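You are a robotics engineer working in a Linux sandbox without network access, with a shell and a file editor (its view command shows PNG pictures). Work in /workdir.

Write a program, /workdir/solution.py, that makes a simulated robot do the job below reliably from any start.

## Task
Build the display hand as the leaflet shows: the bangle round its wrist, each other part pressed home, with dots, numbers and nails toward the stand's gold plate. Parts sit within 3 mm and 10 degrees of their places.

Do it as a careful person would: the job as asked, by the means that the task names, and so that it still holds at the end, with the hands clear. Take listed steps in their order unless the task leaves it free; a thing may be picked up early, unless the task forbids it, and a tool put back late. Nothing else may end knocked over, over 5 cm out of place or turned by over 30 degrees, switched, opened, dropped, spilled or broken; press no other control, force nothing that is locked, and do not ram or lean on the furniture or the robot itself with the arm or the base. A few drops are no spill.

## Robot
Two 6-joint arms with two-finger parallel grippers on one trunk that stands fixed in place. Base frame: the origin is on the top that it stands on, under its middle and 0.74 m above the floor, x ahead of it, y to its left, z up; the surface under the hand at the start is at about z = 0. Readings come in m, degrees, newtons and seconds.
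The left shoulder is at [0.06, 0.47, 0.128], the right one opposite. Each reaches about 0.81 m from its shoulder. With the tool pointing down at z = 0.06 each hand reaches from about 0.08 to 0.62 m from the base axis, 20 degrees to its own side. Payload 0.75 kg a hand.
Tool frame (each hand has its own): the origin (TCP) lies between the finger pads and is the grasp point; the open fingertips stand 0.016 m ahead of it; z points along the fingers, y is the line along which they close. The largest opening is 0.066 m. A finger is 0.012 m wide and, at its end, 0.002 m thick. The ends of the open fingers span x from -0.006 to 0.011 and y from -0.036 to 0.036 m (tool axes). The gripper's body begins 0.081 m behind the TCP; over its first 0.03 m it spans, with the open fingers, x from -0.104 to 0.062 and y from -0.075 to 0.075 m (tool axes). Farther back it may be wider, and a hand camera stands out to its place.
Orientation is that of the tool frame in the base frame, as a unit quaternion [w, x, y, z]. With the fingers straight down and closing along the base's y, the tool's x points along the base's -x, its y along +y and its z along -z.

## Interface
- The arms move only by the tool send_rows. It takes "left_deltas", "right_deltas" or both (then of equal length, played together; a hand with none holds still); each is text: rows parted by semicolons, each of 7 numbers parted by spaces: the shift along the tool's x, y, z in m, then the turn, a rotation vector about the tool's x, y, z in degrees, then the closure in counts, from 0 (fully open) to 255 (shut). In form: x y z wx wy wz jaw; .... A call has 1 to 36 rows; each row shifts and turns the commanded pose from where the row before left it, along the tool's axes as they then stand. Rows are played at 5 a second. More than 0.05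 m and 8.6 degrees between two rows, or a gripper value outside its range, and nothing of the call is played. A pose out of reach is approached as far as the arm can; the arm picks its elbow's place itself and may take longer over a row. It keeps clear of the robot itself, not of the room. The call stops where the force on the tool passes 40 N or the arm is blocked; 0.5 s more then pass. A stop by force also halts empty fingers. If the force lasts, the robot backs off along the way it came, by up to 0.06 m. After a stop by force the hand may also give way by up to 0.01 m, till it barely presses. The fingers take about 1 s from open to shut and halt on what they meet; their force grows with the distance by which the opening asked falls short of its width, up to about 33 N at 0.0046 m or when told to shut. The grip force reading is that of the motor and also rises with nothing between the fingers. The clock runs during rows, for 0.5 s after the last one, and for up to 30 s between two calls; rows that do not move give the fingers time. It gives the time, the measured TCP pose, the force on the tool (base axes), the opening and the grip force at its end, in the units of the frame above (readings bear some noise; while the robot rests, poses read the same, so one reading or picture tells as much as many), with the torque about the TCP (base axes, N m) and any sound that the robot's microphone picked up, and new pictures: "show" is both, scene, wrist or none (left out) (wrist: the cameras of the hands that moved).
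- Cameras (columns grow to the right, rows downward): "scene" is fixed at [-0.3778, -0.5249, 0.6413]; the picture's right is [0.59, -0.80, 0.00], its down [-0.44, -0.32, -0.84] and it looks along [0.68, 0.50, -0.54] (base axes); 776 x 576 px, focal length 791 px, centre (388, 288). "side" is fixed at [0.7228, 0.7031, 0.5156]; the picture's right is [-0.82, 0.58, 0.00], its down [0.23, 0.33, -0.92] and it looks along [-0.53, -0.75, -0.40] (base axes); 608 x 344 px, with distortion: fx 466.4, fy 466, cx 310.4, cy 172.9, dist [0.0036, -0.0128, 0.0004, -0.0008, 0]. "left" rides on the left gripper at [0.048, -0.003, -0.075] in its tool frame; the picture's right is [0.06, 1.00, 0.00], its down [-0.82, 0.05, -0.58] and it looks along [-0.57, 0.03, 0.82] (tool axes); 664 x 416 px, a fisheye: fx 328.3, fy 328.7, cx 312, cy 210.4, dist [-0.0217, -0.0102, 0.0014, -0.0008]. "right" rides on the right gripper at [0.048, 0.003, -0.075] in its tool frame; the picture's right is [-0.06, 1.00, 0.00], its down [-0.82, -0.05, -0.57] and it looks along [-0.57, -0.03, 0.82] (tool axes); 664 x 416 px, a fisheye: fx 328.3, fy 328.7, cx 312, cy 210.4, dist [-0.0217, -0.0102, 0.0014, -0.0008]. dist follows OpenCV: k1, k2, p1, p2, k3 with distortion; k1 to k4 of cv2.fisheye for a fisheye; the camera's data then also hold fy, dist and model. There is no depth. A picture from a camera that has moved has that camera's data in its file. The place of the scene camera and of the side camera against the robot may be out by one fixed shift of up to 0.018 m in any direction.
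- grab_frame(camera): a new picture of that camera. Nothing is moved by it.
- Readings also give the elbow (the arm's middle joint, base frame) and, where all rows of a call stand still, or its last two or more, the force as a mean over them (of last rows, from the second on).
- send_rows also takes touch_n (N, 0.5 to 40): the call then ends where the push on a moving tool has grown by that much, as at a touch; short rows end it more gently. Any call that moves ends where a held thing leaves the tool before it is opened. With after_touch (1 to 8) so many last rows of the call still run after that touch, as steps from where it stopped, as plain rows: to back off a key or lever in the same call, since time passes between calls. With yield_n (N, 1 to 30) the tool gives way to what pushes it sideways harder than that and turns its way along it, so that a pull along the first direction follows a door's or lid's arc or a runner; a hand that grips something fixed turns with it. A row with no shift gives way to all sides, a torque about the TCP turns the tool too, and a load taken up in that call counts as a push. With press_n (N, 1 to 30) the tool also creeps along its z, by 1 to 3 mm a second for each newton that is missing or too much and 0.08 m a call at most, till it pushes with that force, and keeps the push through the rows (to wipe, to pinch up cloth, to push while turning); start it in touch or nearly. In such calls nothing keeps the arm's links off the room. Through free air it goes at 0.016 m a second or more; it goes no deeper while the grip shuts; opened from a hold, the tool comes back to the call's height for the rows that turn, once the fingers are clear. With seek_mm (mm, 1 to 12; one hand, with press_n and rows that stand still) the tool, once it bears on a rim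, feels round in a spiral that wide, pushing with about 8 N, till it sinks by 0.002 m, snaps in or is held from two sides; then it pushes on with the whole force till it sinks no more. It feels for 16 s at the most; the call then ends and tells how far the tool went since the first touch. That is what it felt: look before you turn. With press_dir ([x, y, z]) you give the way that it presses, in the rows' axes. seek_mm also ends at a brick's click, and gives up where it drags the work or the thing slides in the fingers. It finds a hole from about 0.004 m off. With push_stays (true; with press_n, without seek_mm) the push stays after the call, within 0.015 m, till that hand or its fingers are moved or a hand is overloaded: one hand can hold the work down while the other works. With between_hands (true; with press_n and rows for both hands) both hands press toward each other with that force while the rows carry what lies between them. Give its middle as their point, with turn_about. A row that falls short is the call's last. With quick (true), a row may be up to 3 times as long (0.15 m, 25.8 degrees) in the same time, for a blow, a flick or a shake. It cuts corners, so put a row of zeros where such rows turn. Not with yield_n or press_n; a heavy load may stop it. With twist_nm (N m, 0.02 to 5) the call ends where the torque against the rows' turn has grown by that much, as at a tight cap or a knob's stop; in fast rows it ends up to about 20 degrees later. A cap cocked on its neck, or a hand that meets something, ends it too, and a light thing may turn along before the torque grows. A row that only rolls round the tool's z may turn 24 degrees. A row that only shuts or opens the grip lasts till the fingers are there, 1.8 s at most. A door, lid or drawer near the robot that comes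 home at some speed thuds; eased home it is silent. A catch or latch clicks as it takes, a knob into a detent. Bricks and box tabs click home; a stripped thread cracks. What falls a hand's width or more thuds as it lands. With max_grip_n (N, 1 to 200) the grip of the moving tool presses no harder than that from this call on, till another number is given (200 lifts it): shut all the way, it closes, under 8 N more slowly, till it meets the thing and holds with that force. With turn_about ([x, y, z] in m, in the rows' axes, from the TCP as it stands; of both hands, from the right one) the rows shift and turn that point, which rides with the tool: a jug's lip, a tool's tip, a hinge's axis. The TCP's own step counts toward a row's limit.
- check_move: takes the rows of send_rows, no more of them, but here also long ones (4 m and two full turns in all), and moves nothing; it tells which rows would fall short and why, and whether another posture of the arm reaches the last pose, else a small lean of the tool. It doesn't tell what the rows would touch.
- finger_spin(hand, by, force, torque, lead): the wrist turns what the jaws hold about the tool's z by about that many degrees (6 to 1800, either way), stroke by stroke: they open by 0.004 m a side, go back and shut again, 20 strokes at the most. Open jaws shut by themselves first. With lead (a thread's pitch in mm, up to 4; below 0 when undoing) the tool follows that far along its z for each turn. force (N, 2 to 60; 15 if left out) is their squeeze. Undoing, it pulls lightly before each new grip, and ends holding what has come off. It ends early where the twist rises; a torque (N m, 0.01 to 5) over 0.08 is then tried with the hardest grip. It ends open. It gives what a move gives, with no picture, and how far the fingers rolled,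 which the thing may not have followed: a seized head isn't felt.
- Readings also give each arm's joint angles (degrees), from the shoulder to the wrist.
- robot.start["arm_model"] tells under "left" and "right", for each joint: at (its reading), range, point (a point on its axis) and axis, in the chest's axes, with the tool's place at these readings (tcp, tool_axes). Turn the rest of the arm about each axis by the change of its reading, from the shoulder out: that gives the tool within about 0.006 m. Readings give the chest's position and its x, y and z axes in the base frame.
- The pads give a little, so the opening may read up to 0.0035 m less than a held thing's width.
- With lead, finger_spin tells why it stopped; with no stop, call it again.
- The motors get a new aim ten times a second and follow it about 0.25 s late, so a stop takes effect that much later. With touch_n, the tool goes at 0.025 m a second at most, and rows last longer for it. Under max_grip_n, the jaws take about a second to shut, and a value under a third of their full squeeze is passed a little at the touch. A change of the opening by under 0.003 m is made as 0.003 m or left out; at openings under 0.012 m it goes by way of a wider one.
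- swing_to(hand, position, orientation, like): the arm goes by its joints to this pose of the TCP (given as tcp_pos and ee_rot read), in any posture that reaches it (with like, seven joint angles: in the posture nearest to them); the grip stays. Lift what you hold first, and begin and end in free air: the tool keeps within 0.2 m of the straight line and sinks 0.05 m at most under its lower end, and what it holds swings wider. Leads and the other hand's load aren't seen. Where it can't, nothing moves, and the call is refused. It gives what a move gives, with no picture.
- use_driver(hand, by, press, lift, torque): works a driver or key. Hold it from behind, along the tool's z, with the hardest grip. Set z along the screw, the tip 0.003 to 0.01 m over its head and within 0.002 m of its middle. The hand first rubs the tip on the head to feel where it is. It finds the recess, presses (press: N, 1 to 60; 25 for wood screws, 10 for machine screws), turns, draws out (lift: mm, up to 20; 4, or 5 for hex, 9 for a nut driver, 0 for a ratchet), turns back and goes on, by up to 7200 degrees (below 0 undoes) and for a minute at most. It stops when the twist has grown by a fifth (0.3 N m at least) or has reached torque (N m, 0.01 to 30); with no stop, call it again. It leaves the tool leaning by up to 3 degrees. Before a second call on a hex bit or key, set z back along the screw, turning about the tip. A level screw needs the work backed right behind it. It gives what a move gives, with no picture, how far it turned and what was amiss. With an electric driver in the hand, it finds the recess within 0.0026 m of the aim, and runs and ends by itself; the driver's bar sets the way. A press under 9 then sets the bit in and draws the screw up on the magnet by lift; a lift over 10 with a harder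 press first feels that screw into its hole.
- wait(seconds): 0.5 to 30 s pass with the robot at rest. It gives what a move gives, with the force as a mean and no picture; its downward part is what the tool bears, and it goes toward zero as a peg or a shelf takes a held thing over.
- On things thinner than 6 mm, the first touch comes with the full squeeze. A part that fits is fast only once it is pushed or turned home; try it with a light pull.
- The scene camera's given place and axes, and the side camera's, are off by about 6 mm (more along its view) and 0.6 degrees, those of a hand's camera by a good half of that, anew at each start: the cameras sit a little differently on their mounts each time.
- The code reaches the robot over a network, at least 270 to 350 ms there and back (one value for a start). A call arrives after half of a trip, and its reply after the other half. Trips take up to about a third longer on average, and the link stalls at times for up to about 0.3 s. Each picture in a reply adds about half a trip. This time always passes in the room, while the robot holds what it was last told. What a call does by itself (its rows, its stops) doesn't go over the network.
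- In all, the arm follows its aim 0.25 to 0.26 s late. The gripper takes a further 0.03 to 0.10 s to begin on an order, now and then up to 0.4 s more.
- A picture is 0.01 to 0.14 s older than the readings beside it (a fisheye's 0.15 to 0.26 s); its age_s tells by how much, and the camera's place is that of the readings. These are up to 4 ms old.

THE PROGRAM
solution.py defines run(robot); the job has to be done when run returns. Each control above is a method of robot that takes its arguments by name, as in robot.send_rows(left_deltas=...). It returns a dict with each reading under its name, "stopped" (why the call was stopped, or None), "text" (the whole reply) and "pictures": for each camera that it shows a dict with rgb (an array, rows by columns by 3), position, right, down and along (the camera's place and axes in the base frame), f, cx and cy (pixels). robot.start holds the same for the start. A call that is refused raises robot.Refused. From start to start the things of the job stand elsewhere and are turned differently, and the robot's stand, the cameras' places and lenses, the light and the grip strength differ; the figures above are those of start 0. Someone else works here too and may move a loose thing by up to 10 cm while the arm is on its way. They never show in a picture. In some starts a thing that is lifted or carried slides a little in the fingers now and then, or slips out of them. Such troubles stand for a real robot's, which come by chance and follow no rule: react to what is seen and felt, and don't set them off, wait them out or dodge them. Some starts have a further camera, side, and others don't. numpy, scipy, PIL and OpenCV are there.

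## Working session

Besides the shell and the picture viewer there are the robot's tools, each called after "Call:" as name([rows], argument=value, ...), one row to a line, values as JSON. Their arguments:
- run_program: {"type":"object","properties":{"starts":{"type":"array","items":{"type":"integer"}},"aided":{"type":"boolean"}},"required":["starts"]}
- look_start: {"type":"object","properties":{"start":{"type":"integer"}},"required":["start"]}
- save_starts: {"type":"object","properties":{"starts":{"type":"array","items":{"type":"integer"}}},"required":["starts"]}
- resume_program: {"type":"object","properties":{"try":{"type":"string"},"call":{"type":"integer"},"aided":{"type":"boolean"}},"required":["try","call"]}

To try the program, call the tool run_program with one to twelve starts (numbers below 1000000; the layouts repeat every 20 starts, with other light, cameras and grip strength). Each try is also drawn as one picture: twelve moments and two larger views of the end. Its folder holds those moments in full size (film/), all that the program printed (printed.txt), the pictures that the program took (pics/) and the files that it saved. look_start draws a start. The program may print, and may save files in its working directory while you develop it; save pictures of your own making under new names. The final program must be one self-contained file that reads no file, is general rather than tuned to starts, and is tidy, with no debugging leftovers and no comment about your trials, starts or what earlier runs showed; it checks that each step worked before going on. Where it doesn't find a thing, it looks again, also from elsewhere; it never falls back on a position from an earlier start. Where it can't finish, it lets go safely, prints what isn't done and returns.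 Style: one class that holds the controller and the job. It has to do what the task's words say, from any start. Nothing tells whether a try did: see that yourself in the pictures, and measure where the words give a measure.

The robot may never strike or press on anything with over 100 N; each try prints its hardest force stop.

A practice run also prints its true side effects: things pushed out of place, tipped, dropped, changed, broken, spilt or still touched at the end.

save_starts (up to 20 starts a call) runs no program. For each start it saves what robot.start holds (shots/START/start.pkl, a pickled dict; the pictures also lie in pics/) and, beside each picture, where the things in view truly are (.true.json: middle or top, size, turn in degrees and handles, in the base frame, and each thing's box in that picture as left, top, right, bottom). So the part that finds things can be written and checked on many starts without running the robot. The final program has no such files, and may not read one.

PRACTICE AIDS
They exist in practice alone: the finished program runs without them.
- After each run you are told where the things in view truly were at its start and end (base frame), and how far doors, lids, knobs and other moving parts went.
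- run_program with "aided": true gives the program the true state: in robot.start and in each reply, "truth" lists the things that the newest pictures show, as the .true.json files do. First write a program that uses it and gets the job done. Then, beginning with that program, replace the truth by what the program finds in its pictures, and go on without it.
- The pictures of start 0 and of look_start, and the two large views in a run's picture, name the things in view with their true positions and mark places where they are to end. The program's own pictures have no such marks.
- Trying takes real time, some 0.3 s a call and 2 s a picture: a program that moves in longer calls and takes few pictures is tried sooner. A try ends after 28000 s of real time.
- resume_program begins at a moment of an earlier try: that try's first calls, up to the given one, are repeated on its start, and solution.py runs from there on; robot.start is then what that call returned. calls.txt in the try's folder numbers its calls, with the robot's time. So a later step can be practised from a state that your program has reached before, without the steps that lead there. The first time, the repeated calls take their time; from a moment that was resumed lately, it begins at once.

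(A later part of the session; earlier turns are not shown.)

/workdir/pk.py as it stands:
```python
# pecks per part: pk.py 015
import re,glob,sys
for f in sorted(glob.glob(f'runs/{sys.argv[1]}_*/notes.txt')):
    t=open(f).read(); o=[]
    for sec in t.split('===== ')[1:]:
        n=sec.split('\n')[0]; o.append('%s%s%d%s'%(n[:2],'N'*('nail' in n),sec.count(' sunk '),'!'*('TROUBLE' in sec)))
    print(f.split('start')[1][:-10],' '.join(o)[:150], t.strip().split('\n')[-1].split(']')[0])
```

Call:
run_program(starts=[404,312,313,314,315,316,317,318,319,406], aided=true)

```text
start 404: the program ran to its end; ended at 1201 s after 611 calls; force stops 1, the hardest at 45 N; side effects: none; picture: runs/017_start404/film.png
truly, at the start (base frame, m): hand stand middle [0.285, 0.019, 0.017], turned 87.0 degrees; jade bangle middle [0.28, 0.364, 0.01], turned -86.0 degrees; wrist piece middle [0.288, 0.264, 0.032], turned -86.0 degrees; palm piece middle [0.389, 0.324, 0.046], turned -86.0 degrees; thumb piece middle [0.385, -0.242, 0.031], turned -90.0 degrees; index finger piece middle [0.384, -0.131, 0.038], turned -90.0 degrees; middle finger piece middle [0.385, -0.279, 0.044], turned -90.0 degrees; ring finger piece middle [0.385, -0.168, 0.041], turned -90.0 degrees; little finger piece middle [0.385, -0.205, 0.033], turned -90.0 degrees; red nail tip middle [0.294, -0.168, 0.021], turned -90.0 degrees; pink nail tip middle [0.295, -0.279, 0.021], turned -90.0 degrees; gold nail tip middle [0.294, -0.131, 0.021], turned -90.0 degrees; purple nail tip middle [0.294, -0.205, 0.021], turned -90.0 degrees; teal nail tip middle [0.295, -0.242, 0.021], turned -90.0 degrees; grey hand part tray middle [0.329, 0.32, 0.006], turned -86.0 degrees; white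 finger tray middle [0.335, -0.205, 0.009], turned -90.0 degrees
truly, at the end (base frame, m): hand stand middle [0.284, 0.019, 0.017], turned 87.0 degrees; jade bangle middle [0.283, 0.018, 0.024], turned 179.0 degrees; wrist piece middle [0.283, 0.019, 0.046], turned 87.0 degrees; palm piece middle [0.282, 0.007, 0.1], turned 88.0 degrees; thumb piece middle [0.281, -0.037, 0.118], turned 88.0 degrees; index finger piece middle [0.282, -0.013, 0.163], turned 88.0 degrees; middle finger piece middle [0.282, 0.008, 0.17], turned 88.0 degrees; ring finger piece middle [0.283, 0.029, 0.167], turned 89.0 degrees; little finger piece middle [0.284, 0.05, 0.158], turned 88.0 degrees; red nail tip middle [0.281, -0.038, 0.153], turned 89.0 degrees; pink nail tip middle [0.295, -0.279, 0.021], turned -90.0 degrees; gold nail tip middle [0.294, -0.131, 0.021], turned -90.0 degrees; purple nail tip middle [0.295, -0.205, 0.021], turned -90.0 degrees; teal nail tip middle [0.202, 0.274, 0.007], turned -160.0 degrees; grey hand part tray middle [0.329, 0.32, 0.006], turned -86.0 degrees; white finger tray middle [0.335, -0.205, 0.009], turned -90.0 degrees
little nail: it slipped out of the jaws
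little nail: the little nail is nowhere to be seen
little nail: the little nail is nowhere to be seen
little nail: the little nail is nowhere to be seen
little nail: the little nail is nowhere to be seen
little nail: the little nail is nowhere to be seen
little nail: the little nail is nowhere to be seen
little nail: the little nail is nowhere to be seen
Not fitted: little nail, index nail, ring nail, middle nail

start 312: the program ran to its end; ended at 1249 s after 666 calls; force stops 2, the hardest at 41 N; side effects: none; picture: runs/017_start312/film.png
truly, at the start (base frame, m): hand stand middle [0.263, 0.051, 0.017], turned -16.0 degrees; jade bangle middle [0.224, 0.336, 0.01], turned -80.0 degrees; wrist piece middle [0.242, 0.237, 0.032], turned -80.0 degrees; palm piece middle [0.336, 0.307, 0.046], turned -80.0 degrees; thumb piece middle [0.33, -0.243, 0.031], turned -85.0 degrees; index finger piece middle [0.32, -0.132, 0.038], turned -85.0 degrees; middle finger piece middle [0.333, -0.28, 0.044], turned -85.0 degrees; ring finger piece middle [0.323, -0.169, 0.041], turned -85.0 degrees; little finger piece middle [0.326, -0.206, 0.033], turned -85.0 degrees; red nail tip middle [0.233, -0.177, 0.021], turned -85.0 degrees; pink nail tip middle [0.243, -0.288, 0.021], turned -85.0 degrees; gold nail tip middle [0.229, -0.14, 0.021], turned -85.0 degrees; purple nail tip middle [0.236, -0.214, 0.021], turned -85.0 degrees; teal nail tip middle [0.239, -0.251, 0.021], turned -85.0 degrees; white finger tray middle [0.276, -0.21, 0.009], turned -85.0 degrees; display hand leaflet middle [0.525, -0.175, 0.133], turned -92.0 degrees
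truly, at the end (base frame, m): hand stand middle [0.258, 0.053, 0.017], turned -10.0 degrees; jade bangle middle [0.256, 0.054, 0.024], turned 94.0 degrees; wrist piece middle [0.258, 0.054, 0.046], turned -10.0 degrees; palm piece middle [0.247, 0.056, 0.1], turned -11.0 degrees; thumb piece middle [0.203, 0.064, 0.118], turned -12.0 degrees; index finger piece middle [0.227, 0.06, 0.163], turned -11.0 degrees; middle finger piece middle [0.248, 0.056, 0.17], turned -11.0 degrees; ring finger piece middle [0.268, 0.052, 0.166], turned -12.0 degrees; little finger piece middle [0.289, 0.048, 0.158], turned -11.0 degrees; red nail tip middle [0.203, 0.064, 0.152], turned -11.0 degrees; pink nail tip middle [0.242, -0.288, 0.021], turned -85.0 degrees; gold nail tip middle [0.229, -0.141, 0.021], turned -85.0 degrees; purple nail tip middle [0.236, -0.214, 0.021], turned -85.0 degrees; teal nail tip middle [0.239, -0.251, 0.021], turned -85.0 degrees; grey hand part tray middle [0.277, 0.297, 0.006], turned -80.0 degrees; white finger tray middle [0.276, -0.211, 0.009], turned -85.0 degrees
index: it has not snapped home
index: the jaws do not get to it
index: it has not snapped home
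little nail: no grasp reaches both the part and its seat
little nail: no grasp reaches both the part and its seat
little nail: no grasp reaches both the part and its seat
little nail: no grasp reaches both the part and its seat
little nail: no grasp reaches both the part and its seat
little nail: no grasp reaches both the part and its seat
little nail: no grasp reaches both the part and its seat
little nail: no grasp reaches both the part and its seat
Not fitted: little nail, index nail, ring nail, middle nail

start 313: the program ran to its end; ended at 492 s after 142 calls; force stops 0; side effects: none; picture: runs/017_start313/film.png
truly, at the start (base frame, m): hand stand middle [0.156, 0.001, 0.017], turned 61.0 degrees; jade bangle middle [0.176, 0.294, 0.01], turned -86.0 degrees; wrist piece middle [0.182, 0.194, 0.032], turned -86.0 degrees; palm piece middle [0.284, 0.252, 0.046], turned -86.0 degrees; thumb piece middle [0.284, -0.272, 0.031], turned -83.0 degrees; index finger piece middle [0.27, -0.162, 0.038], turned -83.0 degrees; middle finger piece middle [0.288, -0.309, 0.044], turned -83.0 degrees; ring finger piece middle [0.275, -0.199, 0.041], turned -83.0 degrees; little finger piece middle [0.279, -0.235, 0.033], turned -83.0 degrees; red nail tip middle [0.185, -0.21, 0.021], turned -83.0 degrees; pink nail tip middle [0.198, -0.32, 0.021], turned -83.0 degrees; gold nail tip middle [0.18, -0.173, 0.021], turned -83.0 degrees; purple nail tip middle [0.189, -0.247, 0.021], turned -83.0 degrees; teal nail tip middle [0.194, -0.283, 0.021], turned -83.0 degrees; display hand leaflet middle [0.477, -0.124, 0.133], turned -95.0 degrees; white finger tray middle [0.23, -0.242, 0.009], turned -83.0 degrees
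truly, at the end (base frame, m): hand stand middle [0.156, 0.001, 0.017], turned 61.0 degrees; jade bangle middle [0.176, 0.294, 0.01], turned -86.0 degrees; wrist piece middle [0.182, 0.194, 0.032], turned -86.0 degrees; palm piece middle [0.284, 0.252, 0.046], turned -86.0 degrees; thumb piece middle [0.284, -0.272, 0.031], turned -83.0 degrees; index finger piece middle [0.27, -0.162, 0.038], turned -83.0 degrees; middle finger piece middle [0.288, -0.309, 0.044], turned -83.0 degrees; ring finger piece middle [0.275, -0.199, 0.041], turned -83.0 degrees; little finger piece middle [0.279, -0.235, 0.033], turned -83.0 degrees; red nail tip middle [0.185, -0.21, 0.021], turned -83.0 degrees; pink nail tip middle [0.198, -0.32, 0.021], turned -83.0 degrees; gold nail tip middle [0.18, -0.173, 0.021], turned -83.0 degrees; purple nail tip middle [0.189, -0.247, 0.021], turned -83.0 degrees; teal nail tip middle [0.194, -0.283, 0.021], turned -83.0 degrees; white finger tray middle [0.23, -0.242, 0.009], turned -83.0 degrees; grey hand part tray middle [0.224, 0.249, 0.006], turned -86.0 degrees
wrist: the stand is nowhere to be seen
wrist: the stand is nowhere to be seen
wrist: the stand is nowhere to be seen
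wrist: the stand is nowhere to be seen
wrist: the stand is nowhere to be seen
wrist: the stand is nowhere to be seen
wrist: the stand is nowhere to be seen
wrist: the stand is nowhere to be seen
Not fitted: wrist, bangle, palm, thumb, little, index, ring, middle, thumb nail, little nail, index nail, ring nail, middle nail

start 314: the program ran to its end; ended at 1083 s after 550 calls; force stops 0; side effects: none; picture: runs/017_start314/film.png
truly, at the start (base frame, m): hand stand middle [0.209, -0.007, 0.017], turned -168.0 degrees; jade bangle middle [0.229, 0.304, 0.01], turned -95.0 degrees; wrist piece middle [0.221, 0.204, 0.032], turned -95.0 degrees; palm piece middle [0.33, 0.247, 0.046], turned -95.0 degrees; thumb piece middle [0.307, -0.292, 0.031], turned -95.0 degrees; index finger piece middle [0.316, -0.181, 0.038], turned -95.0 degrees; middle finger piece middle [0.304, -0.329, 0.044], turned -95.0 degrees; ring finger piece middle [0.313, -0.218, 0.041], turned -95.0 degrees; little finger piece middle [0.31, -0.255, 0.033], turned -95.0 degrees; red nail tip middle [0.223, -0.21, 0.021], turned -95.0 degrees; pink nail tip middle [0.213, -0.321, 0.021], turned -95.0 degrees; gold nail tip middle [0.226, -0.173, 0.021], turned -95.0 degrees; purple nail tip middle [0.22, -0.247, 0.021], turned -95.0 degrees; teal nail tip middle [0.217, -0.284, 0.021], turned -95.0 degrees; display hand leaflet middle [0.529, -0.212, 0.133], turned -82.0 degrees; white finger tray middle [0.26, -0.251, 0.009], turned -95.0 degrees
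truly, at the end (base frame, m): hand stand middle [0.209, -0.007, 0.017], turned -169.0 degrees; jade bangle middle [0.208, -0.008, 0.024], turned 95.0 degrees; wrist piece middle [0.209, -0.008, 0.046], turned -169.0 degrees; palm piece middle [0.22, -0.005, 0.1], turned -169.0 degrees; thumb piece middle [0.264, 0.003, 0.118], turned -169.0 degrees; index finger piece middle [0.24, -0.001, 0.163], turned -169.0 degrees; middle finger piece middle [0.219, -0.006, 0.17], turned -169.0 degrees; ring finger piece middle [0.199, -0.01, 0.166], turned -168.0 degrees; little finger piece middle [0.178, -0.014, 0.158], turned -169.0 degrees; red nail tip middle [0.264, 0.004, 0.152], turned -170.0 degrees; pink nail tip middle [0.24, -0.001, 0.204], turned -169.0 degrees; gold nail tip middle [0.219, -0.005, 0.217], turned -167.0 degrees; purple nail tip middle [0.198, -0.01, 0.21], turned -166.0 degrees; teal nail tip middle [0.178, -0.013, 0.194], turned -171.0 degrees; white finger tray middle [0.262, -0.251, 0.009], turned -95.0 degrees; grey hand part tray middle [0.27, 0.253, 0.006], turned -95.0 degrees

start 315: the program ran to its end; ended at 1245 s after 593 calls; force stops 0; side effects: none; picture: runs/017_start315/film.png
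truly, at the start (base frame, m): hand stand middle [0.25, -0.054, 0.017], turned 156.0 degrees; jade bangle middle [0.284, 0.24, 0.01], turned -95.0 degrees; wrist piece middle [0.276, 0.141, 0.032], turned -95.0 degrees; palm piece middle [0.384, 0.184, 0.046], turned -95.0 degrees; thumb piece middle [0.389, -0.317, 0.031], turned -84.0 degrees; index finger piece middle [0.378, -0.206, 0.038], turned -84.0 degrees; middle finger piece middle [0.393, -0.354, 0.044], turned -84.0 degrees; ring finger piece middle [0.382, -0.243, 0.041], turned -84.0 degrees; little finger piece middle [0.386, -0.28, 0.033], turned -84.0 degrees; red nail tip middle [0.292, -0.252, 0.021], turned -84.0 degrees; pink nail tip middle [0.303, -0.363, 0.021], turned -84.0 degrees; gold nail tip middle [0.288, -0.215, 0.021], turned -84.0 degrees; purple nail tip middle [0.295, -0.289, 0.021], turned -84.0 degrees; teal nail tip middle [0.299, -0.326, 0.021], turned -84.0 degrees; grey hand part tray middle [0.325, 0.189, 0.006], turned -95.0 degrees; white finger tray middle [0.336, -0.285, 0.009], turned -84.0 degrees
truly, at the end (base frame, m): hand stand middle [0.25, -0.054, 0.017], turned 156.0 degrees; jade bangle middle [0.251, -0.055, 0.024], turned 55.0 degrees; wrist piece middle [0.25, -0.055, 0.046], turned 157.0 degrees; palm piece middle [0.26, -0.059, 0.1], turned 158.0 degrees; thumb piece middle [0.302, -0.076, 0.118], turned 158.0 degrees; index finger piece middle [0.279, -0.067, 0.163], turned 158.0 degrees; middle finger piece middle [0.259, -0.059, 0.17], turned 159.0 degrees; ring finger piece middle [0.24, -0.051, 0.166], turned 157.0 degrees; little finger piece middle [0.22, -0.043, 0.158], turned 158.0 degrees; red nail tip middle [0.302, -0.075, 0.152],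 turned 158.0 degrees; pink nail tip middle [0.279, -0.066, 0.205], turned 157.0 degrees; gold nail tip middle [0.26, -0.059, 0.217], turned 157.0 degrees; purple nail tip middle [0.24, -0.051, 0.211], turned 157.0 degrees; teal nail tip middle [0.221, -0.042, 0.194], turned 161.0 degrees; white finger tray middle [0.338, -0.284, 0.009], turned -85.0 degrees; grey hand part tray middle [0.324, 0.189, 0.006], turned -95.0 degrees

start 316: the program ran to its end; ended at 1160 s after 577 calls; force stops 0; side effects: none; picture: runs/017_start316/film.png
truly, at the start (base frame, m): hand stand middle [0.299, -0.035, 0.017], turned -180.0 degrees; jade bangle middle [0.225, 0.276, 0.01], turned -79.0 degrees; wrist piece middle [0.245, 0.178, 0.032], turned -79.0 degrees; palm piece middle [0.337, 0.25, 0.046], turned -79.0 degrees; thumb piece middle [0.325, -0.277, 0.031], turned -90.0 degrees; index finger piece middle [0.325, -0.166, 0.038], turned -90.0 degrees; middle finger piece middle [0.325, -0.314, 0.044], turned -90.0 degrees; ring finger piece middle [0.325, -0.203, 0.041], turned -90.0 degrees; little finger piece middle [0.325, -0.24, 0.033], turned -90.0 degrees; red nail tip middle [0.234, -0.203, 0.021], turned -90.0 degrees; pink nail tip middle [0.235, -0.314, 0.021], turned -90.0 degrees; gold nail tip middle [0.234, -0.166, 0.021], turned -90.0 degrees; purple nail tip middle [0.234, -0.24, 0.021], turned -90.0 degrees; teal nail tip middle [0.235, -0.277, 0.021], turned -90.0 degrees; display hand leaflet middle [0.541, -0.074, 0.133], turned -85.0 degrees; grey hand part tray middle [0.278, 0.238, 0.006], turned -79.0 degrees
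truly, at the end (base frame, m): hand stand middle [0.299, -0.035, 0.017], turned 179.0 degrees; jade bangle middle [0.296, -0.035, 0.024], turned 103.0 degrees; wrist piece middle [0.299, -0.036, 0.046], turned 180.0 degrees; palm piece middle [0.31, -0.036, 0.1], turned 180.0 degrees; thumb piece middle [0.355, -0.036, 0.118], turned 180.0 degrees; index finger piece middle [0.33, -0.036, 0.163], turned 179.0 degrees; middle finger piece middle [0.309, -0.036, 0.17], turned 179.0 degrees; ring finger piece middle [0.288, -0.035, 0.166], turned 180.0 degrees; little finger piece middle [0.267, -0.035, 0.158], turned 179.0 degrees; red nail tip middle [0.355, -0.035, 0.152], turned -180.0 degrees; pink nail tip middle [0.33, -0.035, 0.204], turned 176.0 degrees; gold nail tip middle [0.309, -0.035, 0.217], turned 178.0 degrees; purple nail tip middle [0.288, -0.035, 0.21], turned -180.0 degrees; teal nail tip middle [0.267, -0.035, 0.194], turned 175.0 degrees; white finger tray middle [0.276, -0.241, 0.009], turned -90.0 degrees; grey hand part tray middle [0.278, 0.238, 0.006], turned -79.0 degrees

start 317: the program ran to its end; ended at 1190 s after 514 calls; force stops 0; side effects: hand little tip is still touched; picture: runs/017_start317/film.png
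truly, at the start (base frame, m): hand stand middle [0.315, -0.038, 0.017], turned -129.0 degrees; jade bangle middle [0.281, 0.268, 0.01], turned -90.0 degrees; wrist piece middle [0.28, 0.168, 0.032], turned -90.0 degrees; palm piece middle [0.386, 0.219, 0.046], turned -90.0 degrees; thumb piece middle [0.372, -0.333, 0.031], turned -89.0 degrees; index finger piece middle [0.37, -0.222, 0.038], turned -89.0 degrees; middle finger piece middle [0.373, -0.37, 0.044], turned -89.0 degrees; ring finger piece middle [0.371, -0.259, 0.041], turned -89.0 degrees; little finger piece middle [0.372, -0.296, 0.033], turned -89.0 degrees; red nail tip middle [0.28, -0.26, 0.021], turned -89.0 degrees; pink nail tip middle [0.282, -0.371, 0.021], turned -89.0 degrees; gold nail tip middle [0.28, -0.223, 0.021], turned -89.0 degrees; purple nail tip middle [0.281, -0.297, 0.021], turned -89.0 degrees; teal nail tip middle [0.282, -0.334, 0.021], turned -89.0 degrees; white finger tray middle [0.322, -0.297, 0.009], turned -89.0 degrees; grey hand part tray middle [0.326, 0.22, 0.006], turned -90.0 degrees
truly, at the end (base frame, m): hand stand middle [0.388, -0.087, 0.017], turned -174.0 degrees; jade bangle middle [0.39, -0.09, 0.024], turned 83.0 degrees; wrist piece middle [0.388, -0.088, 0.046], turned -174.0 degrees; palm piece middle [0.4, -0.087, 0.1], turned -175.0 degrees; thumb piece middle [0.444, -0.083, 0.118], turned -175.0 degrees; index finger piece middle [0.42, -0.085, 0.163], turned -175.0 degrees; middle finger piece middle [0.399, -0.087, 0.17], turned -175.0 degrees; ring finger piece middle [0.378, -0.089, 0.166], turned -174.0 degrees; little finger piece middle [0.357, -0.091, 0.158], turned -173.0 degrees; red nail tip middle [0.444, -0.082, 0.152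], turned -169.0 degrees; pink nail tip middle [0.283, -0.372, 0.021], turned -89.0 degrees; gold nail tip middle [0.28, -0.224, 0.021], turned -89.0 degrees; purple nail tip middle [0.281, -0.298, 0.021], turned -89.0 degrees; teal nail tip middle [0.236, -0.313, 0.214], turned -145.0 degrees; white finger tray middle [0.322, -0.298, 0.009], turned -89.0 degrees; grey hand part tray middle [0.326, 0.22, 0.006], turned -91.0 degrees
little nail: the stand is not where it was
little nail: the stand is nowhere to be seen
little nail: the stand is nowhere to be seen
little nail: the stand is nowhere to be seen
little nail: the stand is nowhere to be seen
little nail: a place is out of reach
little nail: a place is out of reach
little nail: a place is out of reach
Not fitted: little nail, index nail, ring nail, middle nail

start 318: the program ran to its end; ended at 3425 s after 1856 calls; force stops 25, the hardest at 45 N; side effects: hand thumb tip is still touched; picture: runs/017_start318/film.png
truly, at the start (base frame, m): hand stand middle [0.224, -0.014, 0.017], turned 172.0 degrees; jade bangle middle [0.21, 0.291, 0.01], turned -78.0 degrees; wrist piece middle [0.23, 0.193, 0.032], turned -78.0 degrees; palm piece middle [0.323, 0.265, 0.046], turned -78.0 degrees; thumb piece middle [0.33, -0.292, 0.031], turned -87.0 degrees; index finger piece middle [0.324, -0.181, 0.038], turned -87.0 degrees; middle finger piece middle [0.332, -0.329, 0.044], turned -87.0 degrees; ring finger piece middle [0.326, -0.218, 0.041], turned -87.0 degrees; little finger piece middle [0.328, -0.255, 0.033], turned -87.0 degrees; red nail tip middle [0.236, -0.223, 0.021], turned -87.0 degrees; pink nail tip middle [0.242, -0.334, 0.021], turned -87.0 degrees; gold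 nail tip middle [0.234, -0.186, 0.021], turned -87.0 degrees; purple nail tip middle [0.238, -0.26, 0.021], turned -87.0 degrees; teal nail tip middle [0.24, -0.297, 0.021], turned -87.0 degrees; display hand leaflet middle [0.538, -0.114, 0.133], turned -88.0 degrees; white finger tray middle [0.278, -0.258, 0.009], turned -87.0 degrees
truly, at the end (base frame, m): hand stand middle [0.249, -0.029, 0.017], turned 171.0 degrees; jade bangle middle [0.247, -0.029, 0.024], turned 92.0 degrees; wrist piece middle [0.249, -0.03, 0.046], turned 170.0 degrees; palm piece middle [0.26, -0.032, 0.1], turned 170.0 degrees; thumb piece middle [0.304, -0.039, 0.118], turned 171.0 degrees; index finger piece middle [0.28, -0.035, 0.163], turned 169.0 degrees; middle finger piece middle [0.259, -0.031, 0.17], turned 170.0 degrees; ring finger piece middle [0.239, -0.028, 0.166], turned 171.0 degrees; little finger piece middle [0.218, -0.024, 0.158], turned 169.0 degrees; red nail tip middle [0.247, -0.312, 0.237], turned -149.0 degrees; pink nail tip middle [0.243, -0.334, 0.021], turned -87.0 degrees; gold nail tip middle [0.234, -0.186, 0.021], turned -87.0 degrees; purple nail tip middle [0.238, -0.26, 0.021], turned -87.0 degrees; teal nail tip middle [0.241, -0.297, 0.021], turned -87.0 degrees; grey hand part tray middle [0.263, 0.254, 0.006], turned -79.0 degrees; white finger tray middle [0.279, -0.258, 0.009], turned -87.0 degrees
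thumb nail: it does not go onto its seat
thumb nail: it does not go onto its seat
thumb nail: it does not go onto its seat
thumb nail: it does not go onto its seat
thumb nail: it does not go onto its seat
thumb nail: it does not go onto its seat
thumb nail: it does not go onto its seat
thumb nail: it does not go onto its seat
Not fitted: thumb nail, little nail, index nail, ring nail, middle nail

start 319: the program ran to its end; ended at 1239 s after 645 calls; force stops 0; side effects: none; picture: runs/017_start319/film.png
truly, at the start (base frame, m): hand stand middle [0.238, 0.015, 0.017], turned -145.0 degrees; jade bangle middle [0.229, 0.317, 0.01], turned -98.0 degrees; wrist piece middle [0.215, 0.218, 0.032], turned -98.0 degrees; palm piece middle [0.326, 0.255, 0.046], turned -98.0 degrees; thumb piece middle [0.313, -0.288, 0.031], turned -89.0 degrees; index finger piece middle [0.31, -0.177, 0.038], turned -89.0 degrees; middle finger piece middle [0.313, -0.325, 0.044], turned -89.0 degrees; ring finger piece middle [0.311, -0.214, 0.041], turned -89.0 degrees; little finger piece middle [0.312, -0.251, 0.033], turned -89.0 degrees; red nail tip middle [0.221, -0.216, 0.021], turned -89.0 degrees; pink nail tip middle [0.223, -0.327, 0.021], turned -89.0 degrees; gold nail tip middle [0.22, -0.179, 0.021], turned -89.0 degrees; purple nail tip middle [0.221, -0.253, 0.021], turned -89.0 degrees; teal nail tip middle [0.222, -0.29, 0.021], turned -89.0 degrees; display hand leaflet middle [0.49, -0.225, 0.133], turned -92.0 degrees; white finger tray middle [0.262, -0.252, 0.009], turned -89.0 degrees
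truly, at the end (base frame, m): hand stand middle [0.24, 0.013, 0.017], turned -147.0 degrees; jade bangle middle [0.241, 0.013, 0.024], turned -3.0 degrees; wrist piece middle [0.24, 0.012, 0.046], turned -147.0 degrees; palm piece middle [0.25, 0.019, 0.1], turned -147.0 degrees; thumb piece middle [0.287, 0.043, 0.118], turned -145.0 degrees; index finger piece middle [0.267, 0.03, 0.163], turned -147.0 degrees; middle finger piece middle [0.249, 0.018, 0.17], turned -147.0 degrees; ring finger piece middle [0.231, 0.007, 0.166], turned -147.0 degrees; little finger piece middle [0.214, -0.005, 0.158], turned -147.0 degrees; red nail tip middle [0.287, 0.043, 0.152], turned -149.0 degrees; pink nail tip middle [0.267, 0.03, 0.204], turned -148.0 degrees; gold nail tip middle [0.249, 0.018, 0.217], turned -149.0 degrees; purple nail tip middle [0.231, 0.007, 0.21], turned -146.0 degrees; teal nail tip middle [0.213, -0.004, 0.195], turned -149.0 degrees; white finger tray middle [0.268, -0.246, 0.009], turned -90.0 degrees; grey hand part tray middle [0.266, 0.264, 0.006], turned -98.0 degrees

start 406: the program ran to its end; ended at 1105 s after 592 calls; force stops 0; side effects: none; picture: runs/017_start406/film.png
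truly, at the start (base frame, m): hand stand middle [0.272, -0.025, 0.017], turned -83.0 degrees; jade bangle middle [0.227, 0.298, 0.01], turned -99.0 degrees; wrist piece middle [0.212, 0.2, 0.032], turned -99.0 degrees; palm piece middle [0.324, 0.235, 0.046], turned -99.0 degrees; thumb piece middle [0.328, -0.279, 0.031], turned -79.0 degrees; index finger piece middle [0.306, -0.17, 0.038], turned -79.0 degrees; middle finger piece middle [0.335, -0.315, 0.044], turned -79.0 degrees; ring finger piece middle [0.313, -0.206, 0.041], turned -79.0 degrees; little finger piece middle [0.32, -0.243, 0.033], turned -79.0 degrees; red nail tip middle [0.224, -0.224, 0.021], turned -79.0 degrees; pink nail tip middle [0.246, -0.333, 0.021], turned -79.0 degrees; gold nail tip middle [0.217, -0.188, 0.021], turned -79.0 degrees; purple nail tip middle [0.232, -0.261, 0.021], turned -79.0 degrees; teal nail tip middle [0.239, -0.297, 0.021], turned -79.0 degrees; display hand leaflet middle [0.551, -0.197, 0.133], turned -91.0 degrees; white finger tray middle [0.271, -0.253, 0.009], turned -79.0 degrees
truly, at the end (base frame, m): hand stand middle [0.272, -0.026, 0.017], turned -83.0 degrees; jade bangle middle [0.272, -0.026, 0.024], turned 6.0 degrees; wrist piece middle [0.273, -0.025, 0.046], turned -83.0 degrees; palm piece middle [0.271, -0.014, 0.1], turned -82.0 degrees; thumb piece middle [0.265, 0.03, 0.118], turned -82.0 degrees; index finger piece middle [0.269, 0.006, 0.163], turned -83.0 degrees; middle finger piece middle [0.271, -0.015, 0.17], turned -82.0 degrees; ring finger piece middle [0.274, -0.036, 0.166], turned -83.0 degrees; little finger piece middle [0.277, -0.057, 0.158], turned -83.0 degrees; red nail tip middle [0.265, 0.03, 0.152],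 turned -83.0 degrees; pink nail tip middle [0.268, 0.006, 0.204], turned -82.0 degrees; gold nail tip middle [0.271, -0.015, 0.217], turned -84.0 degrees; purple nail tip middle [0.274, -0.036, 0.21], turned -84.0 degrees; teal nail tip middle [0.276, -0.057, 0.195], turned -81.0 degrees; white finger tray middle [0.273, -0.252, 0.009], turned -79.0 degrees; grey hand part tray middle [0.264, 0.245, 0.006], turned -99.0 degrees
```

```bash
cd /workdir && cp prog.py prog017.py && cat nt.sh && python3 pk.py 017 && sh nt.sh 17_404 'little nail 0' 'little nail 1' 'miss' 200
```

```text
# nt.sh RUN_START from to [exclude]
d=runs/$(printf %03d ${1%_*})_start${1#*_}
sed -n "/= $2/,/= $3/p" $d/notes.txt | grep -v "${4:-ZZZ}" | sed 's/^\[\([0-9]*\) [0-9]*\]/\1/' | tr -s ' ' | sed 's/\[ /[/g' | cut -c1-${5:-125}
312 wr3 ba1 pa2 th1 li1 in1! in1! in0! in2 ri1 mi1 thN1 liN0! liN0! liN0! liN0! liN0! liN0! liN0! liN0! [665 1244
313 wr0! wr0! wr0! wr0! wr0! wr0! wr0! wr0! [141 484
314 wr1 ba1 pa1 th1 li1 in1 ri1 mi1 thN1 liN1 inN1 riN1 miN1 [549 1078
315 wr1 ba1 pa1 th1 li1 in1 ri1 mi1 thN1 liN1 inN1 riN1 miN1 [592 1239
316 wr1 ba1 pa1 th1 li1 in1 ri1 mi1 thN1 liN1 inN1 riN1 miN1 [576 1155
317 wr1 ba1 pa1 th1 li1 in1 ri1 mi1 thN1 liN0! liN0! liN0! liN0! liN0! liN0! liN0! liN0! [513 1182
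318 wr1 ba1 pa2 th1 li1 in1 ri1 mi1 thN9! thN9! thN9! thN9! thN9! thN9! thN9! thN9! [1854 3419
319 wr2 ba1 pa3 th2 li1 in1 ri1 mi1 thN1 liN1 inN1 riN1 miN1 [644 1234
404 wr1 ba1 pa1 th1 li1 in1 ri1 mi1 thN1 liN4! liN0! liN0! liN0! liN0! liN0! liN0! liN0! [610 1197
406 wr1 ba1 pa3 th1 li1 in1 ri1 mi1 thN1 liN1 inN1 riN1 miN1 [591 1100
440 ===== little nail 0
440 plan little nail cost 4.06 risk 0.0 0.0 spin 0.0 at [-2.3 0. 19.4] z [0.3 0. -0.9] y [0. 1. 0.] q [63.7 31.8 47.8 8. 82.9 -23.5]
[443] look litN 0.80/53/0.5 indN 0.87/56/0.0 rinN 0.80/32/0.3
448 at [0.9 -0.6 0.4 0.1 -0. -0. ] q [51.3 16.4 112.2 -12.7 66.9 147.9]
449 gripped 13.1 want 12.9 F [0.7 0.7 2.1] [0.9 -0.5 0.4 0.1 -0. -0. ]
[451] look litN 0.81/43/0.5 indN 0.65/28/0.1 rinN 0.77/67/0.5
[454] look sta 0.99/20/0.6 pal 0.86/26/0.1 lit 0.85/53/0.5 rin 0.62/50/0.2 litN 0.79/57/0.4
454 held [0.1 0.3 -0.2 -0.2 -0.4 0. ]
454 TRUTH est [20.1 22.5 38.4 -0.1 0.7 -0.3] true [20.2 23.4 38. -1. ] tilt 1 0 estyaw-true 0.7 -0.0
454 way [array([0., 0., 20.])]
[458] look sta 0.99/36/0.1 pal 0.73/48/0.1 lit 0.77/27/0.3 rin 0.79/72/0.2 mid 0.74/85/0.4 litN 0.73/52/0.1
458 held [0.1 0.3 -0.3 -0.3 -0.4 -0. ]
458 TRUTH est [1.3 -0.3 13.4 -0. 0.7 -0.1] true [1. -0.3 14. 0. ] tilt 1 0 estyaw-true -0.1 -0.0
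467 TRUTH est [0.3 0.7 11.9 0.2 0.9 -0.1] true [-0. 1.6 12. 0. ] tilt 1 0 estyaw-true -0.1 -0.0
471 sunk [-0. 0.6 5.4 -0.2 0.5 -0. ] F [4. 8.7 5.7]
472 TRUTH est [-0. 0.6 5.4 -0.2 0.5 -0. ] true [-1. 1.6 5. -1. ] tilt 6 0 estyaw-true 0.9 -0.0
473 push [-0.9 0.6 4.3 -0.4 0.5 0.3] F [-0.5 0.7 3.4] w 12.8
474 push [-1.2 0.3 2.7 -0.9 0.9 0.4] F [4.1 10.9 11.4] w 12.6
475 push [-2.2 0.7 1.4 -1.2 1.4 0.5] F [3.8 11.9 12.6] w 12.6
476 push [-3. 0.4 1. -1.6 1.7 0.7] F [1.5 8.5 13.3] w 12.6
[478] look sta 0.98/53/0.1 pal 0.80/81/0.0 rin 0.75/59/0.3 mid 0.75/108/0.7 litN 0.50/38/0.4
478 TRUTH est [-2.3 0.4 0.7 -1.6 1.7 0.5] true [-3. 1.5 1. 0. ] tilt 12 1 estyaw-true 0.6 0.1
[482] look sta 0.99/17/0.3 pal 0.86/21/0.0 lit 0.79/52/0.4 rin 0.66/40/0.2 litN 0.41/55/0.4
482 held [0.1 0.3 -0.3 -0.3 -0.4 -0. ]
482 TRUTH est [19.7 19.3 42.9 -0.1 0.3 0. ] true [18.3 20.3 43. -1. ] tilt 12 0 estyaw-true 1.1 0.0
482 way [array([0., 0., 20.])]
[486] look sta 0.99/36/0.2 pal 0.72/60/0.0 lit 0.75/29/0.2 rin 0.74/69/0.2 mid 0.82/86/0.6 litN 0.43/55/0.3
486 held [0.1 0.3 -0.3 -0.3 -0.4 -0. ]
486 TRUTH est [1.9 1.2 13.9 0.1 0.6 -0.1] true [1. 1.7 14. -1. ] tilt 12 0 estyaw-true 0.9 0.0
489 TRUTH est [-0.2 -0.3 16.4 0.3 -0.3 0.4] true [-2. 0.6 17. -1. ] tilt 13 0 estyaw-true 1.4 0.0
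494 sunk [0.6 -0.3 6.7 0.1 -0.9 0.4] F [5.3 10. 7.3]
495 TRUTH est [0.6 -0.3 6.7 0.1 -0.9 0.4] true [-1. -0.4 7. -1. ] tilt 13 0 estyaw-true 1.4 0.0
496 push [0.2 -0.3 6.7 -0.2 -1. 0.3] F [3.7 8.8 10. ] w 12.6
[500] look sta 0.99/33/0.1 pal 0.84/36/0.1 lit 0.73/33/0.1 rin 0.80/65/0.2 mid 0.79/76/0.3 litN 0.39/49/0.6
500 held [0.1 0.3 -0.3 -0.3 -0.4 -0. ]
500 TRUTH est [-0.1 0.5 22.6 -0.2 -0.9 0.6] true [-2. 0.6 23. 0. ] tilt 14 0 estyaw-true 0.5 -0.0
502 TRUTH est [-0.9 -0.2 13.4 -0. -0.2 0. ] true [-3. 0.5 14. -1. ] tilt 13 0 estyaw-true 1.0 -0.0
508 sunk [-1.2 0.3 3.2 -0.1 -0.7 0.1] F [3.6 7.1 8.4]
509 TRUTH est [-1.2 0.3 3.2 -0.1 -0.7 0.1] true [-4. 0.5 4. -1. ] tilt 13 0 estyaw-true 1.1 -0.0
510 push [-2.1 0.7 2.3 -0.4 -0.7 0.2] F [-3.2 -2.3 1.6] w 12.4
511 push [-2.3 0.6 2.1 -0.8 -0.4 0.6] F [-1.5 -0.3 7.6] w 12.4
512 push [-3.4 0.5 0.9 -1.5 0.2 0.6] F [1.9 8.9 15. ] w 12.4
513 push [-4. 0.5 0.1 -1.6 0.5 0.7] F [-1.2 5.5 16.3] w 12.4
514 push [-5.1 0.3 -2.7 -2. 1.2 0.8] F [0.4 5.8 19.4] w 11.9
[516] look sta 0.97/56/0.3 pal 0.75/77/0.1 rin 0.76/36/0.3 mid 0.74/116/0.3 litN 0.50/31/1.3
516 TRUTH est [-4.4 0.1 -3. -2. 1.3 0.8] true [-5. 0.5 1. 0. ] tilt 18 0 estyaw-true 0.7 -0.1
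[519] look sta 0.99/36/0.2 pal 0.88/24/0.1 lit 0.69/29/0.1 rin 0.80/70/0.2 mid 0.77/83/0.3 litN 0.42/42/0.6
519 held [0.1 0.3 -0.3 -0.3 -0.4 -0. ]
519 TRUTH est [-0.9 -0.9 18.4 -0.3 -0.5 0.2] true [-2. -0.4 23. -1. ] tilt 20 0 estyaw-true 1.1 -0.1
523 TRUTH est [1.4 -0.1 14.5 0. -0.9 0.3] true [0. -0.4 19. -1. ] tilt 20 0 estyaw-true 1.2 -0.1
528 sunk [1.6 -0.3 3. -0. -1.2 0.2] F [5.3 10.2 6.5]
529 TRUTH est [1.6 -0.3 3. -0. -1.2 0.2] true [0. -0.4 7. -1. ] tilt 21 0 estyaw-true 1.2 -0.1
530 push [1. -0.3 3.1 -0.3 -0.9 0.3] F [4.2 9.4 9.7] w 11.9
531 push [0.8 -0.2 3.1 -0.7 -0.9 0.4] F [2.3 8.4 12.1] w 11.9
532 push [-0.1 0.2 3.1 -1.4 -0.3 0.7] F [4.3 10.3 15.7] w 11.9
533 push [-0.3 0.3 3.1 -1.4 -0.2 0.7] F [5. 15.7 21.5] w 11.9
534 push [-1.5 0.2 2. -2. 0.3 0.8] F [2.5 12.7 21. ] w 11.9
535 ! None thud F [1.4 9.7 23.2] w 7.6
535 push [-3.8 0.6 -2.7 -2. 1.4 1.2] F [1.4 9.7 23.2] w 7.6
[537] look sta 0.98/55/0.2 pal 0.69/75/0.2 rin 0.72/38/0.5 mid 0.81/115/0.3
537 TRUTH est [-3.1 0.5 -3. -2.1 1.6 1.4] true [220.4 89.5 -180. 112. ] tilt 89 0 estyaw-true -110.7 -0.1
538 ! stopped in row 5 (right hand): the held thing left the tool; the commanded pose is now the measured one pop F [-4.5 -9.9 -4.9] w 0.0
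538 TROUBLE little nail it slipped out of the jaws
538 ===== little nail 1
```

```bash
cd /workdir && head -20 runs/017_start313/notes.txt | cut -c1-200; ls runs/017_start313 | head -20
```

```text
[4 9] vantage left [230.   0.   0.] 0.34 22 -60 0
[5 9]   scores ['sta'] [[41]]
[6 16] vantage left [350.   0.   0.] 0.34 22 -50 0
[7 16]   scores ['sta'] [[]]
[8 25] vantage left [295.  112.6   0. ] 0.34 22 -47 0
[9 25]   scores ['sta'] [[41]]
[10 34] vantage left [165.  112.6   0. ] 0.34 22 -60 0
[11 34]   scores ['sta'] [[]]
[12 42] vantage left [100.   0.   0.] 0.34 22 -73 0
[13 42]   scores ['sta'] [[41]]
[14 51] vantage left [ 165.  -112.6    0. ] 0.34 22 -71 0
[15 51]   scores ['sta'] [[]]
[16 61] vantage left [270. 250.   0.] 0.34 22 -35 0
[17 61]   scores ['wri', 'ban', 'pal'] [[76, 0, 0], [0, 58, 0], [0, 0, 85]]
[17] look wri 0.95/107/0.7 pal 0.89/217/0.1
[18 73] vantage left [184.4 200.1  24.1] 0.22 42 16 0
[19 73]   scores ['wri'] [[80]]
[19] look wri 0.93/137/0.0
[19 73]   marks ['wrist'] 0.5 3.5
[20 77] vantage left [286.8 241.7  23.9] 0.22 42 13 0
calls.txt
film
film.png
lags.pkl
log.pkl
notes.txt
o005.jpg
o007.jpg
o009.jpg
o011.jpg
o013.jpg
o015.jpg
o017.jpg
o019.jpg
o021.jpg
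o023.jpg
o025.jpg
o027.jpg
o029.jpg
o031.jpg
```

```bash
cd /workdir && cat om.py; cat rp.py; python3 - <<'E'
import cv2,numpy as np
ims=[cv2.resize(cv2.imread(f'runs/017_start313/o{n:03d}.jpg'),None,fx=.5,fy=.5,interpolation=cv2.INTER_AREA) for n in (5,13)]
cv2.imwrite('v/a.jpg',np.hstack(ims))
E
sh nt.sh 17_318 'thumb nail 0' 'thumb nail 1' 'miss\|look\|held' 150 | head -48
```

```text
import sys,glob; from mont import *
# om.py 14_200:207,209 14_219:213 [box=..] [raw]
box=[170,0,470,260]; ims=[]; raw='raw' in sys.argv
for s in sys.argv[1:]:
    if s.startswith('box='): box=[int(v) for v in s[4:].split(',')]
for s in sys.argv[1:]:
    if ':' not in s: continue
    a,ns=s.split(':'); a=a.split('_'); d=f'runs/{int(a[0]):03d}_start{a[1]}'
    for n in ns.split(','):
        im=cv2.imread(f'{d}/o{int(n):03d}.jpg')[2*box[1]:2*box[3],2*box[0]:2*box[2]]
        k=420/im.shape[1]; ims.append(lab(cv2.resize(im,None,fx=k,fy=k,interpolation=cv2.INTER_CUBIC),n))
grid(ims,3 if len(ims)>4 else len(ims),'v/m.png')
# rebuilds the program's state at a call of a logged try: b=state('15_305',70,prog_module)
import sys,pickle,io,contextlib
from dbg import *
class Stop(BaseException): pass
def state(run,upto,cls=Dbg,hook=None):
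    a=run.split('_'); L=pickle.load(open(f'runs/{int(a[0]):03d}_start{a[1]}/log.pkl','rb'))
    class Rp:
        class Refused(Exception): pass
        start=L[0][2]; i=0
        def __getattr__(s,k):
            def f(**a):
                s.i+=1
                if s.i>upto: raise Stop
                assert L[s.i][0]==k,(s.i,k,L[s.i][0]); return L[s.i][2]
            return f
    b=cls(Rp(),save=False,out=io.StringIO())
    with contextlib.redirect_stdout(io.StringIO()):
        try: b.build()
        except Stop: pass
    return b,L
403 ===== thumb nail 0
403 plan thumb nail cost 1.68 risk 0.0 0.0 spin 0.0 at [-2. 0. 19.5] z [-0. 0. -1.] y [-0. -1. 0.] q [64.2 30.6 56.1 -2.4 94.2 72.7]
411 at [-0.2 -0.9 -0.1 0.2 0.1 -0.1] q [55.8 5. 126.5 -3.1 49.1 -36.6]
412 gripped 16.8 want 16.8 F [0.1 1.3 3.7] [-0.2 -1.4 0.3 0.4 -0.1 -0.2]
416 shifted thumb nail 0.56 -> 0.70 [0.4 -0. 3. -0.6 1.6 0.8]
416 TRUTH est [-22.9 9.3 45.4 -0.4 1.5 0.9] true [-23.2 8.9 44. -1. ] tilt 2 0 estyaw-true 1.3 -0.6
416 way [array([0. , -34.5, 22.3]), array([0., 0., 12.])]
420 TRUTH est [3.5 -1.4 21.6 -0.2 -0.2 0.4] true [2.4 -2.1 21. -2. ] tilt 1 0 estyaw-true 1.7 -0.7
423 TRUTH est [-0.3 0.2 16.5 0.1 0.4 0.3] true [-0.8 -0.5 18. -2. ] tilt 0 0 estyaw-true 1.6 -0.7
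434 sunk [-0.1 0.2 0.4 -1.1 0.7 0.3] F [3.5 8.3 10.2]
435 TRUTH est [-0.1 0.2 0.4 -1.1 0.7 0.3] true [1.1 -0.2 2. -2. ] tilt 1 0 estyaw-true 1.6 -0.7
436 push [-0.1 0.3 0.3 -1.2 0.8 0.3] F [-0.7 -0.6 8.2] w 16.0
437 push [-0.2 0.3 0.2 -1.2 0.8 0.3] F [3. 7.1 17.3] w 16.0
438 push [-0.1 0.4 0.2 -1.2 0.8 0.3] F [-0.2 2.5 16.9] w 16.0
439 push [-0.1 0.4 0.1 -1.2 0.9 0.3] F [-2.6 -2.3 20.9] w 16.0
440 push [-0.1 0.4 0.1 -1.2 0.9 0.5] F [2.7 7.3 30.9] w 16.0
441 push [-0.1 0.4 0.1 -1.3 1. 0.4] F [1.5 3.5 32.7] w 16.0
442 ! stopped in row 3 (right hand): the force on the tool passed its limit at 40 N (the readings are from after the stop); the commanded pose is now 
442 push [-0.1 0.3 -0. -1.5 1. 0.5] F [-0.6 -2.3 2.4] w 16.0
443 TRUTH est [0.2 -0.1 0.2 -1.4 1. 0.6] true [0.1 -0.4 2. -1. ] tilt 1 0 estyaw-true 0.8 -0.8
448 TRUTH est [-3.1 30.3 41.7 -0.4 -0.8 1.4] true [-4.2 30.3 41. -1. ] tilt 1 0 estyaw-true 2.2 -0.2
448 way [array([0., 0., 48.])]
452 TRUTH est [2.5 -1.6 18.4 0.1 -0.1 -0.2] true [2.3 -1.1 19. -2. ] tilt 1 0 estyaw-true 1.5 -0.3
455 TRUTH est [0. 0.4 15.2 0.3 0.3 -0.3] true [0.2 -0.4 15. -2. ] tilt 1 0 estyaw-true 1.4 -0.3
461 sunk [-0.1 0.6 4.8 -0.8 0.7 0.3] F [4.5 9.9 7.4]
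462 TRUTH est [-0.1 0.6 4.8 -0.8 0.7 0.3] true [0. 0.6 6. -2. ] tilt 1 0 estyaw-true 2.0 -0.3
463 push [-0.3 0.4 3.9 -0.9 0.7 0.3] F [2. 6.3 8. ] w 16.0
464 push [-0.3 0.6 3.5 -0.7 0.7 0. ] F [-0.5 -0.1 6.4] w 16.0
465 push [-0.1 0.3 1.4 -0.7 0.7 0. ] F [3.3 7. 13.1] w 16.0
466 push [-0.1 0.3 1.4 -0.7 0.7 0. ] F [1.2 5.3 15.4] w 16.0
467 push [-0.1 0.2 1.4 -0.7 0.7 0. ] F [3.4 8.7 22.6] w 16.0
468 push [-0.2 0.2 1.4 -0.7 0.7 0. ] F [2.1 6.1 24.9] w 16.0
469 push [-0.2 0.1 1.3 -0.9 0.7 0. ] F [5.4 11.6 36.1] w 16.0
470 push [-0.2 0.1 1.2 -0.9 0.7 0. ] F [1.9 4.8 32.3] w 16.0
471 push [-0.2 0.1 1. -0.9 0.7 0. ] F [3.4 9.1 38.7] w 16.0
473 TRUTH est [-0.3 -0. 1.1 -0.9 0.7 -0.2] true [0. 0.6 2. -2. ] tilt 1 0 estyaw-true 1.4 -0.4
476 shifted stand 0.72 -> 0.90 [-3.3 3.2 0.2 0.1 0.1 -1.7]
476 TRUTH est [4. -2.3 22.4 -0.6 0.8 1.3] true [4.6 -2.7 23. -1. ] tilt 1 0 estyaw-true 1.6 -0.7
479 TRUTH est [-1.1 -0.1 13.3 -0. 0.3 0. ] true [-0.8 -0.5 14. -2. ] tilt 1 0 estyaw-true 1.3 -0.7
487 sunk [-0.5 -0.5 0.9 -0.6 0.2 0.1] F [2.2 6.2 12.3]
488 TRUTH est [-0.5 -0.5 0.9 -0.6 0.2 0.1] true [0. 0.6 3. -2. ] tilt 1 0 estyaw-true 1.4 -0.7
489 push [-0.5 -0.4 0.8 -0.7 0.2 0.1] F [-0.9 -0.6 10.7] w 16.0
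490 push [-0.5 -0.4 0.8 -0.7 0.2 0.1] F [-1.2 -2.8 13.7] w 16.0
491 push [-0.6 -0.4 0.8 -0.7 0.2 0.2] F [-3.1 -4. 18.2] w 16.0
492 push [-0.5 -0.4 0.8 -0.8 0.2 0.2] F [2.4 6.6 28.3] w 16.0
493 push [-0.5 -0.4 0.6 -0.9 0.2 0.2] F [-1.1 1.3 26. ] w 16.0
494 push [-0.6 -0.3 0.6 -0.8 0.3 0.2] F [1.4 4. 35.2] w 16.0
495 push [-0.5 -0.3 0.4 -0.8 0.3 0.2] F [1.8 5.8 38.4] w 16.0
```

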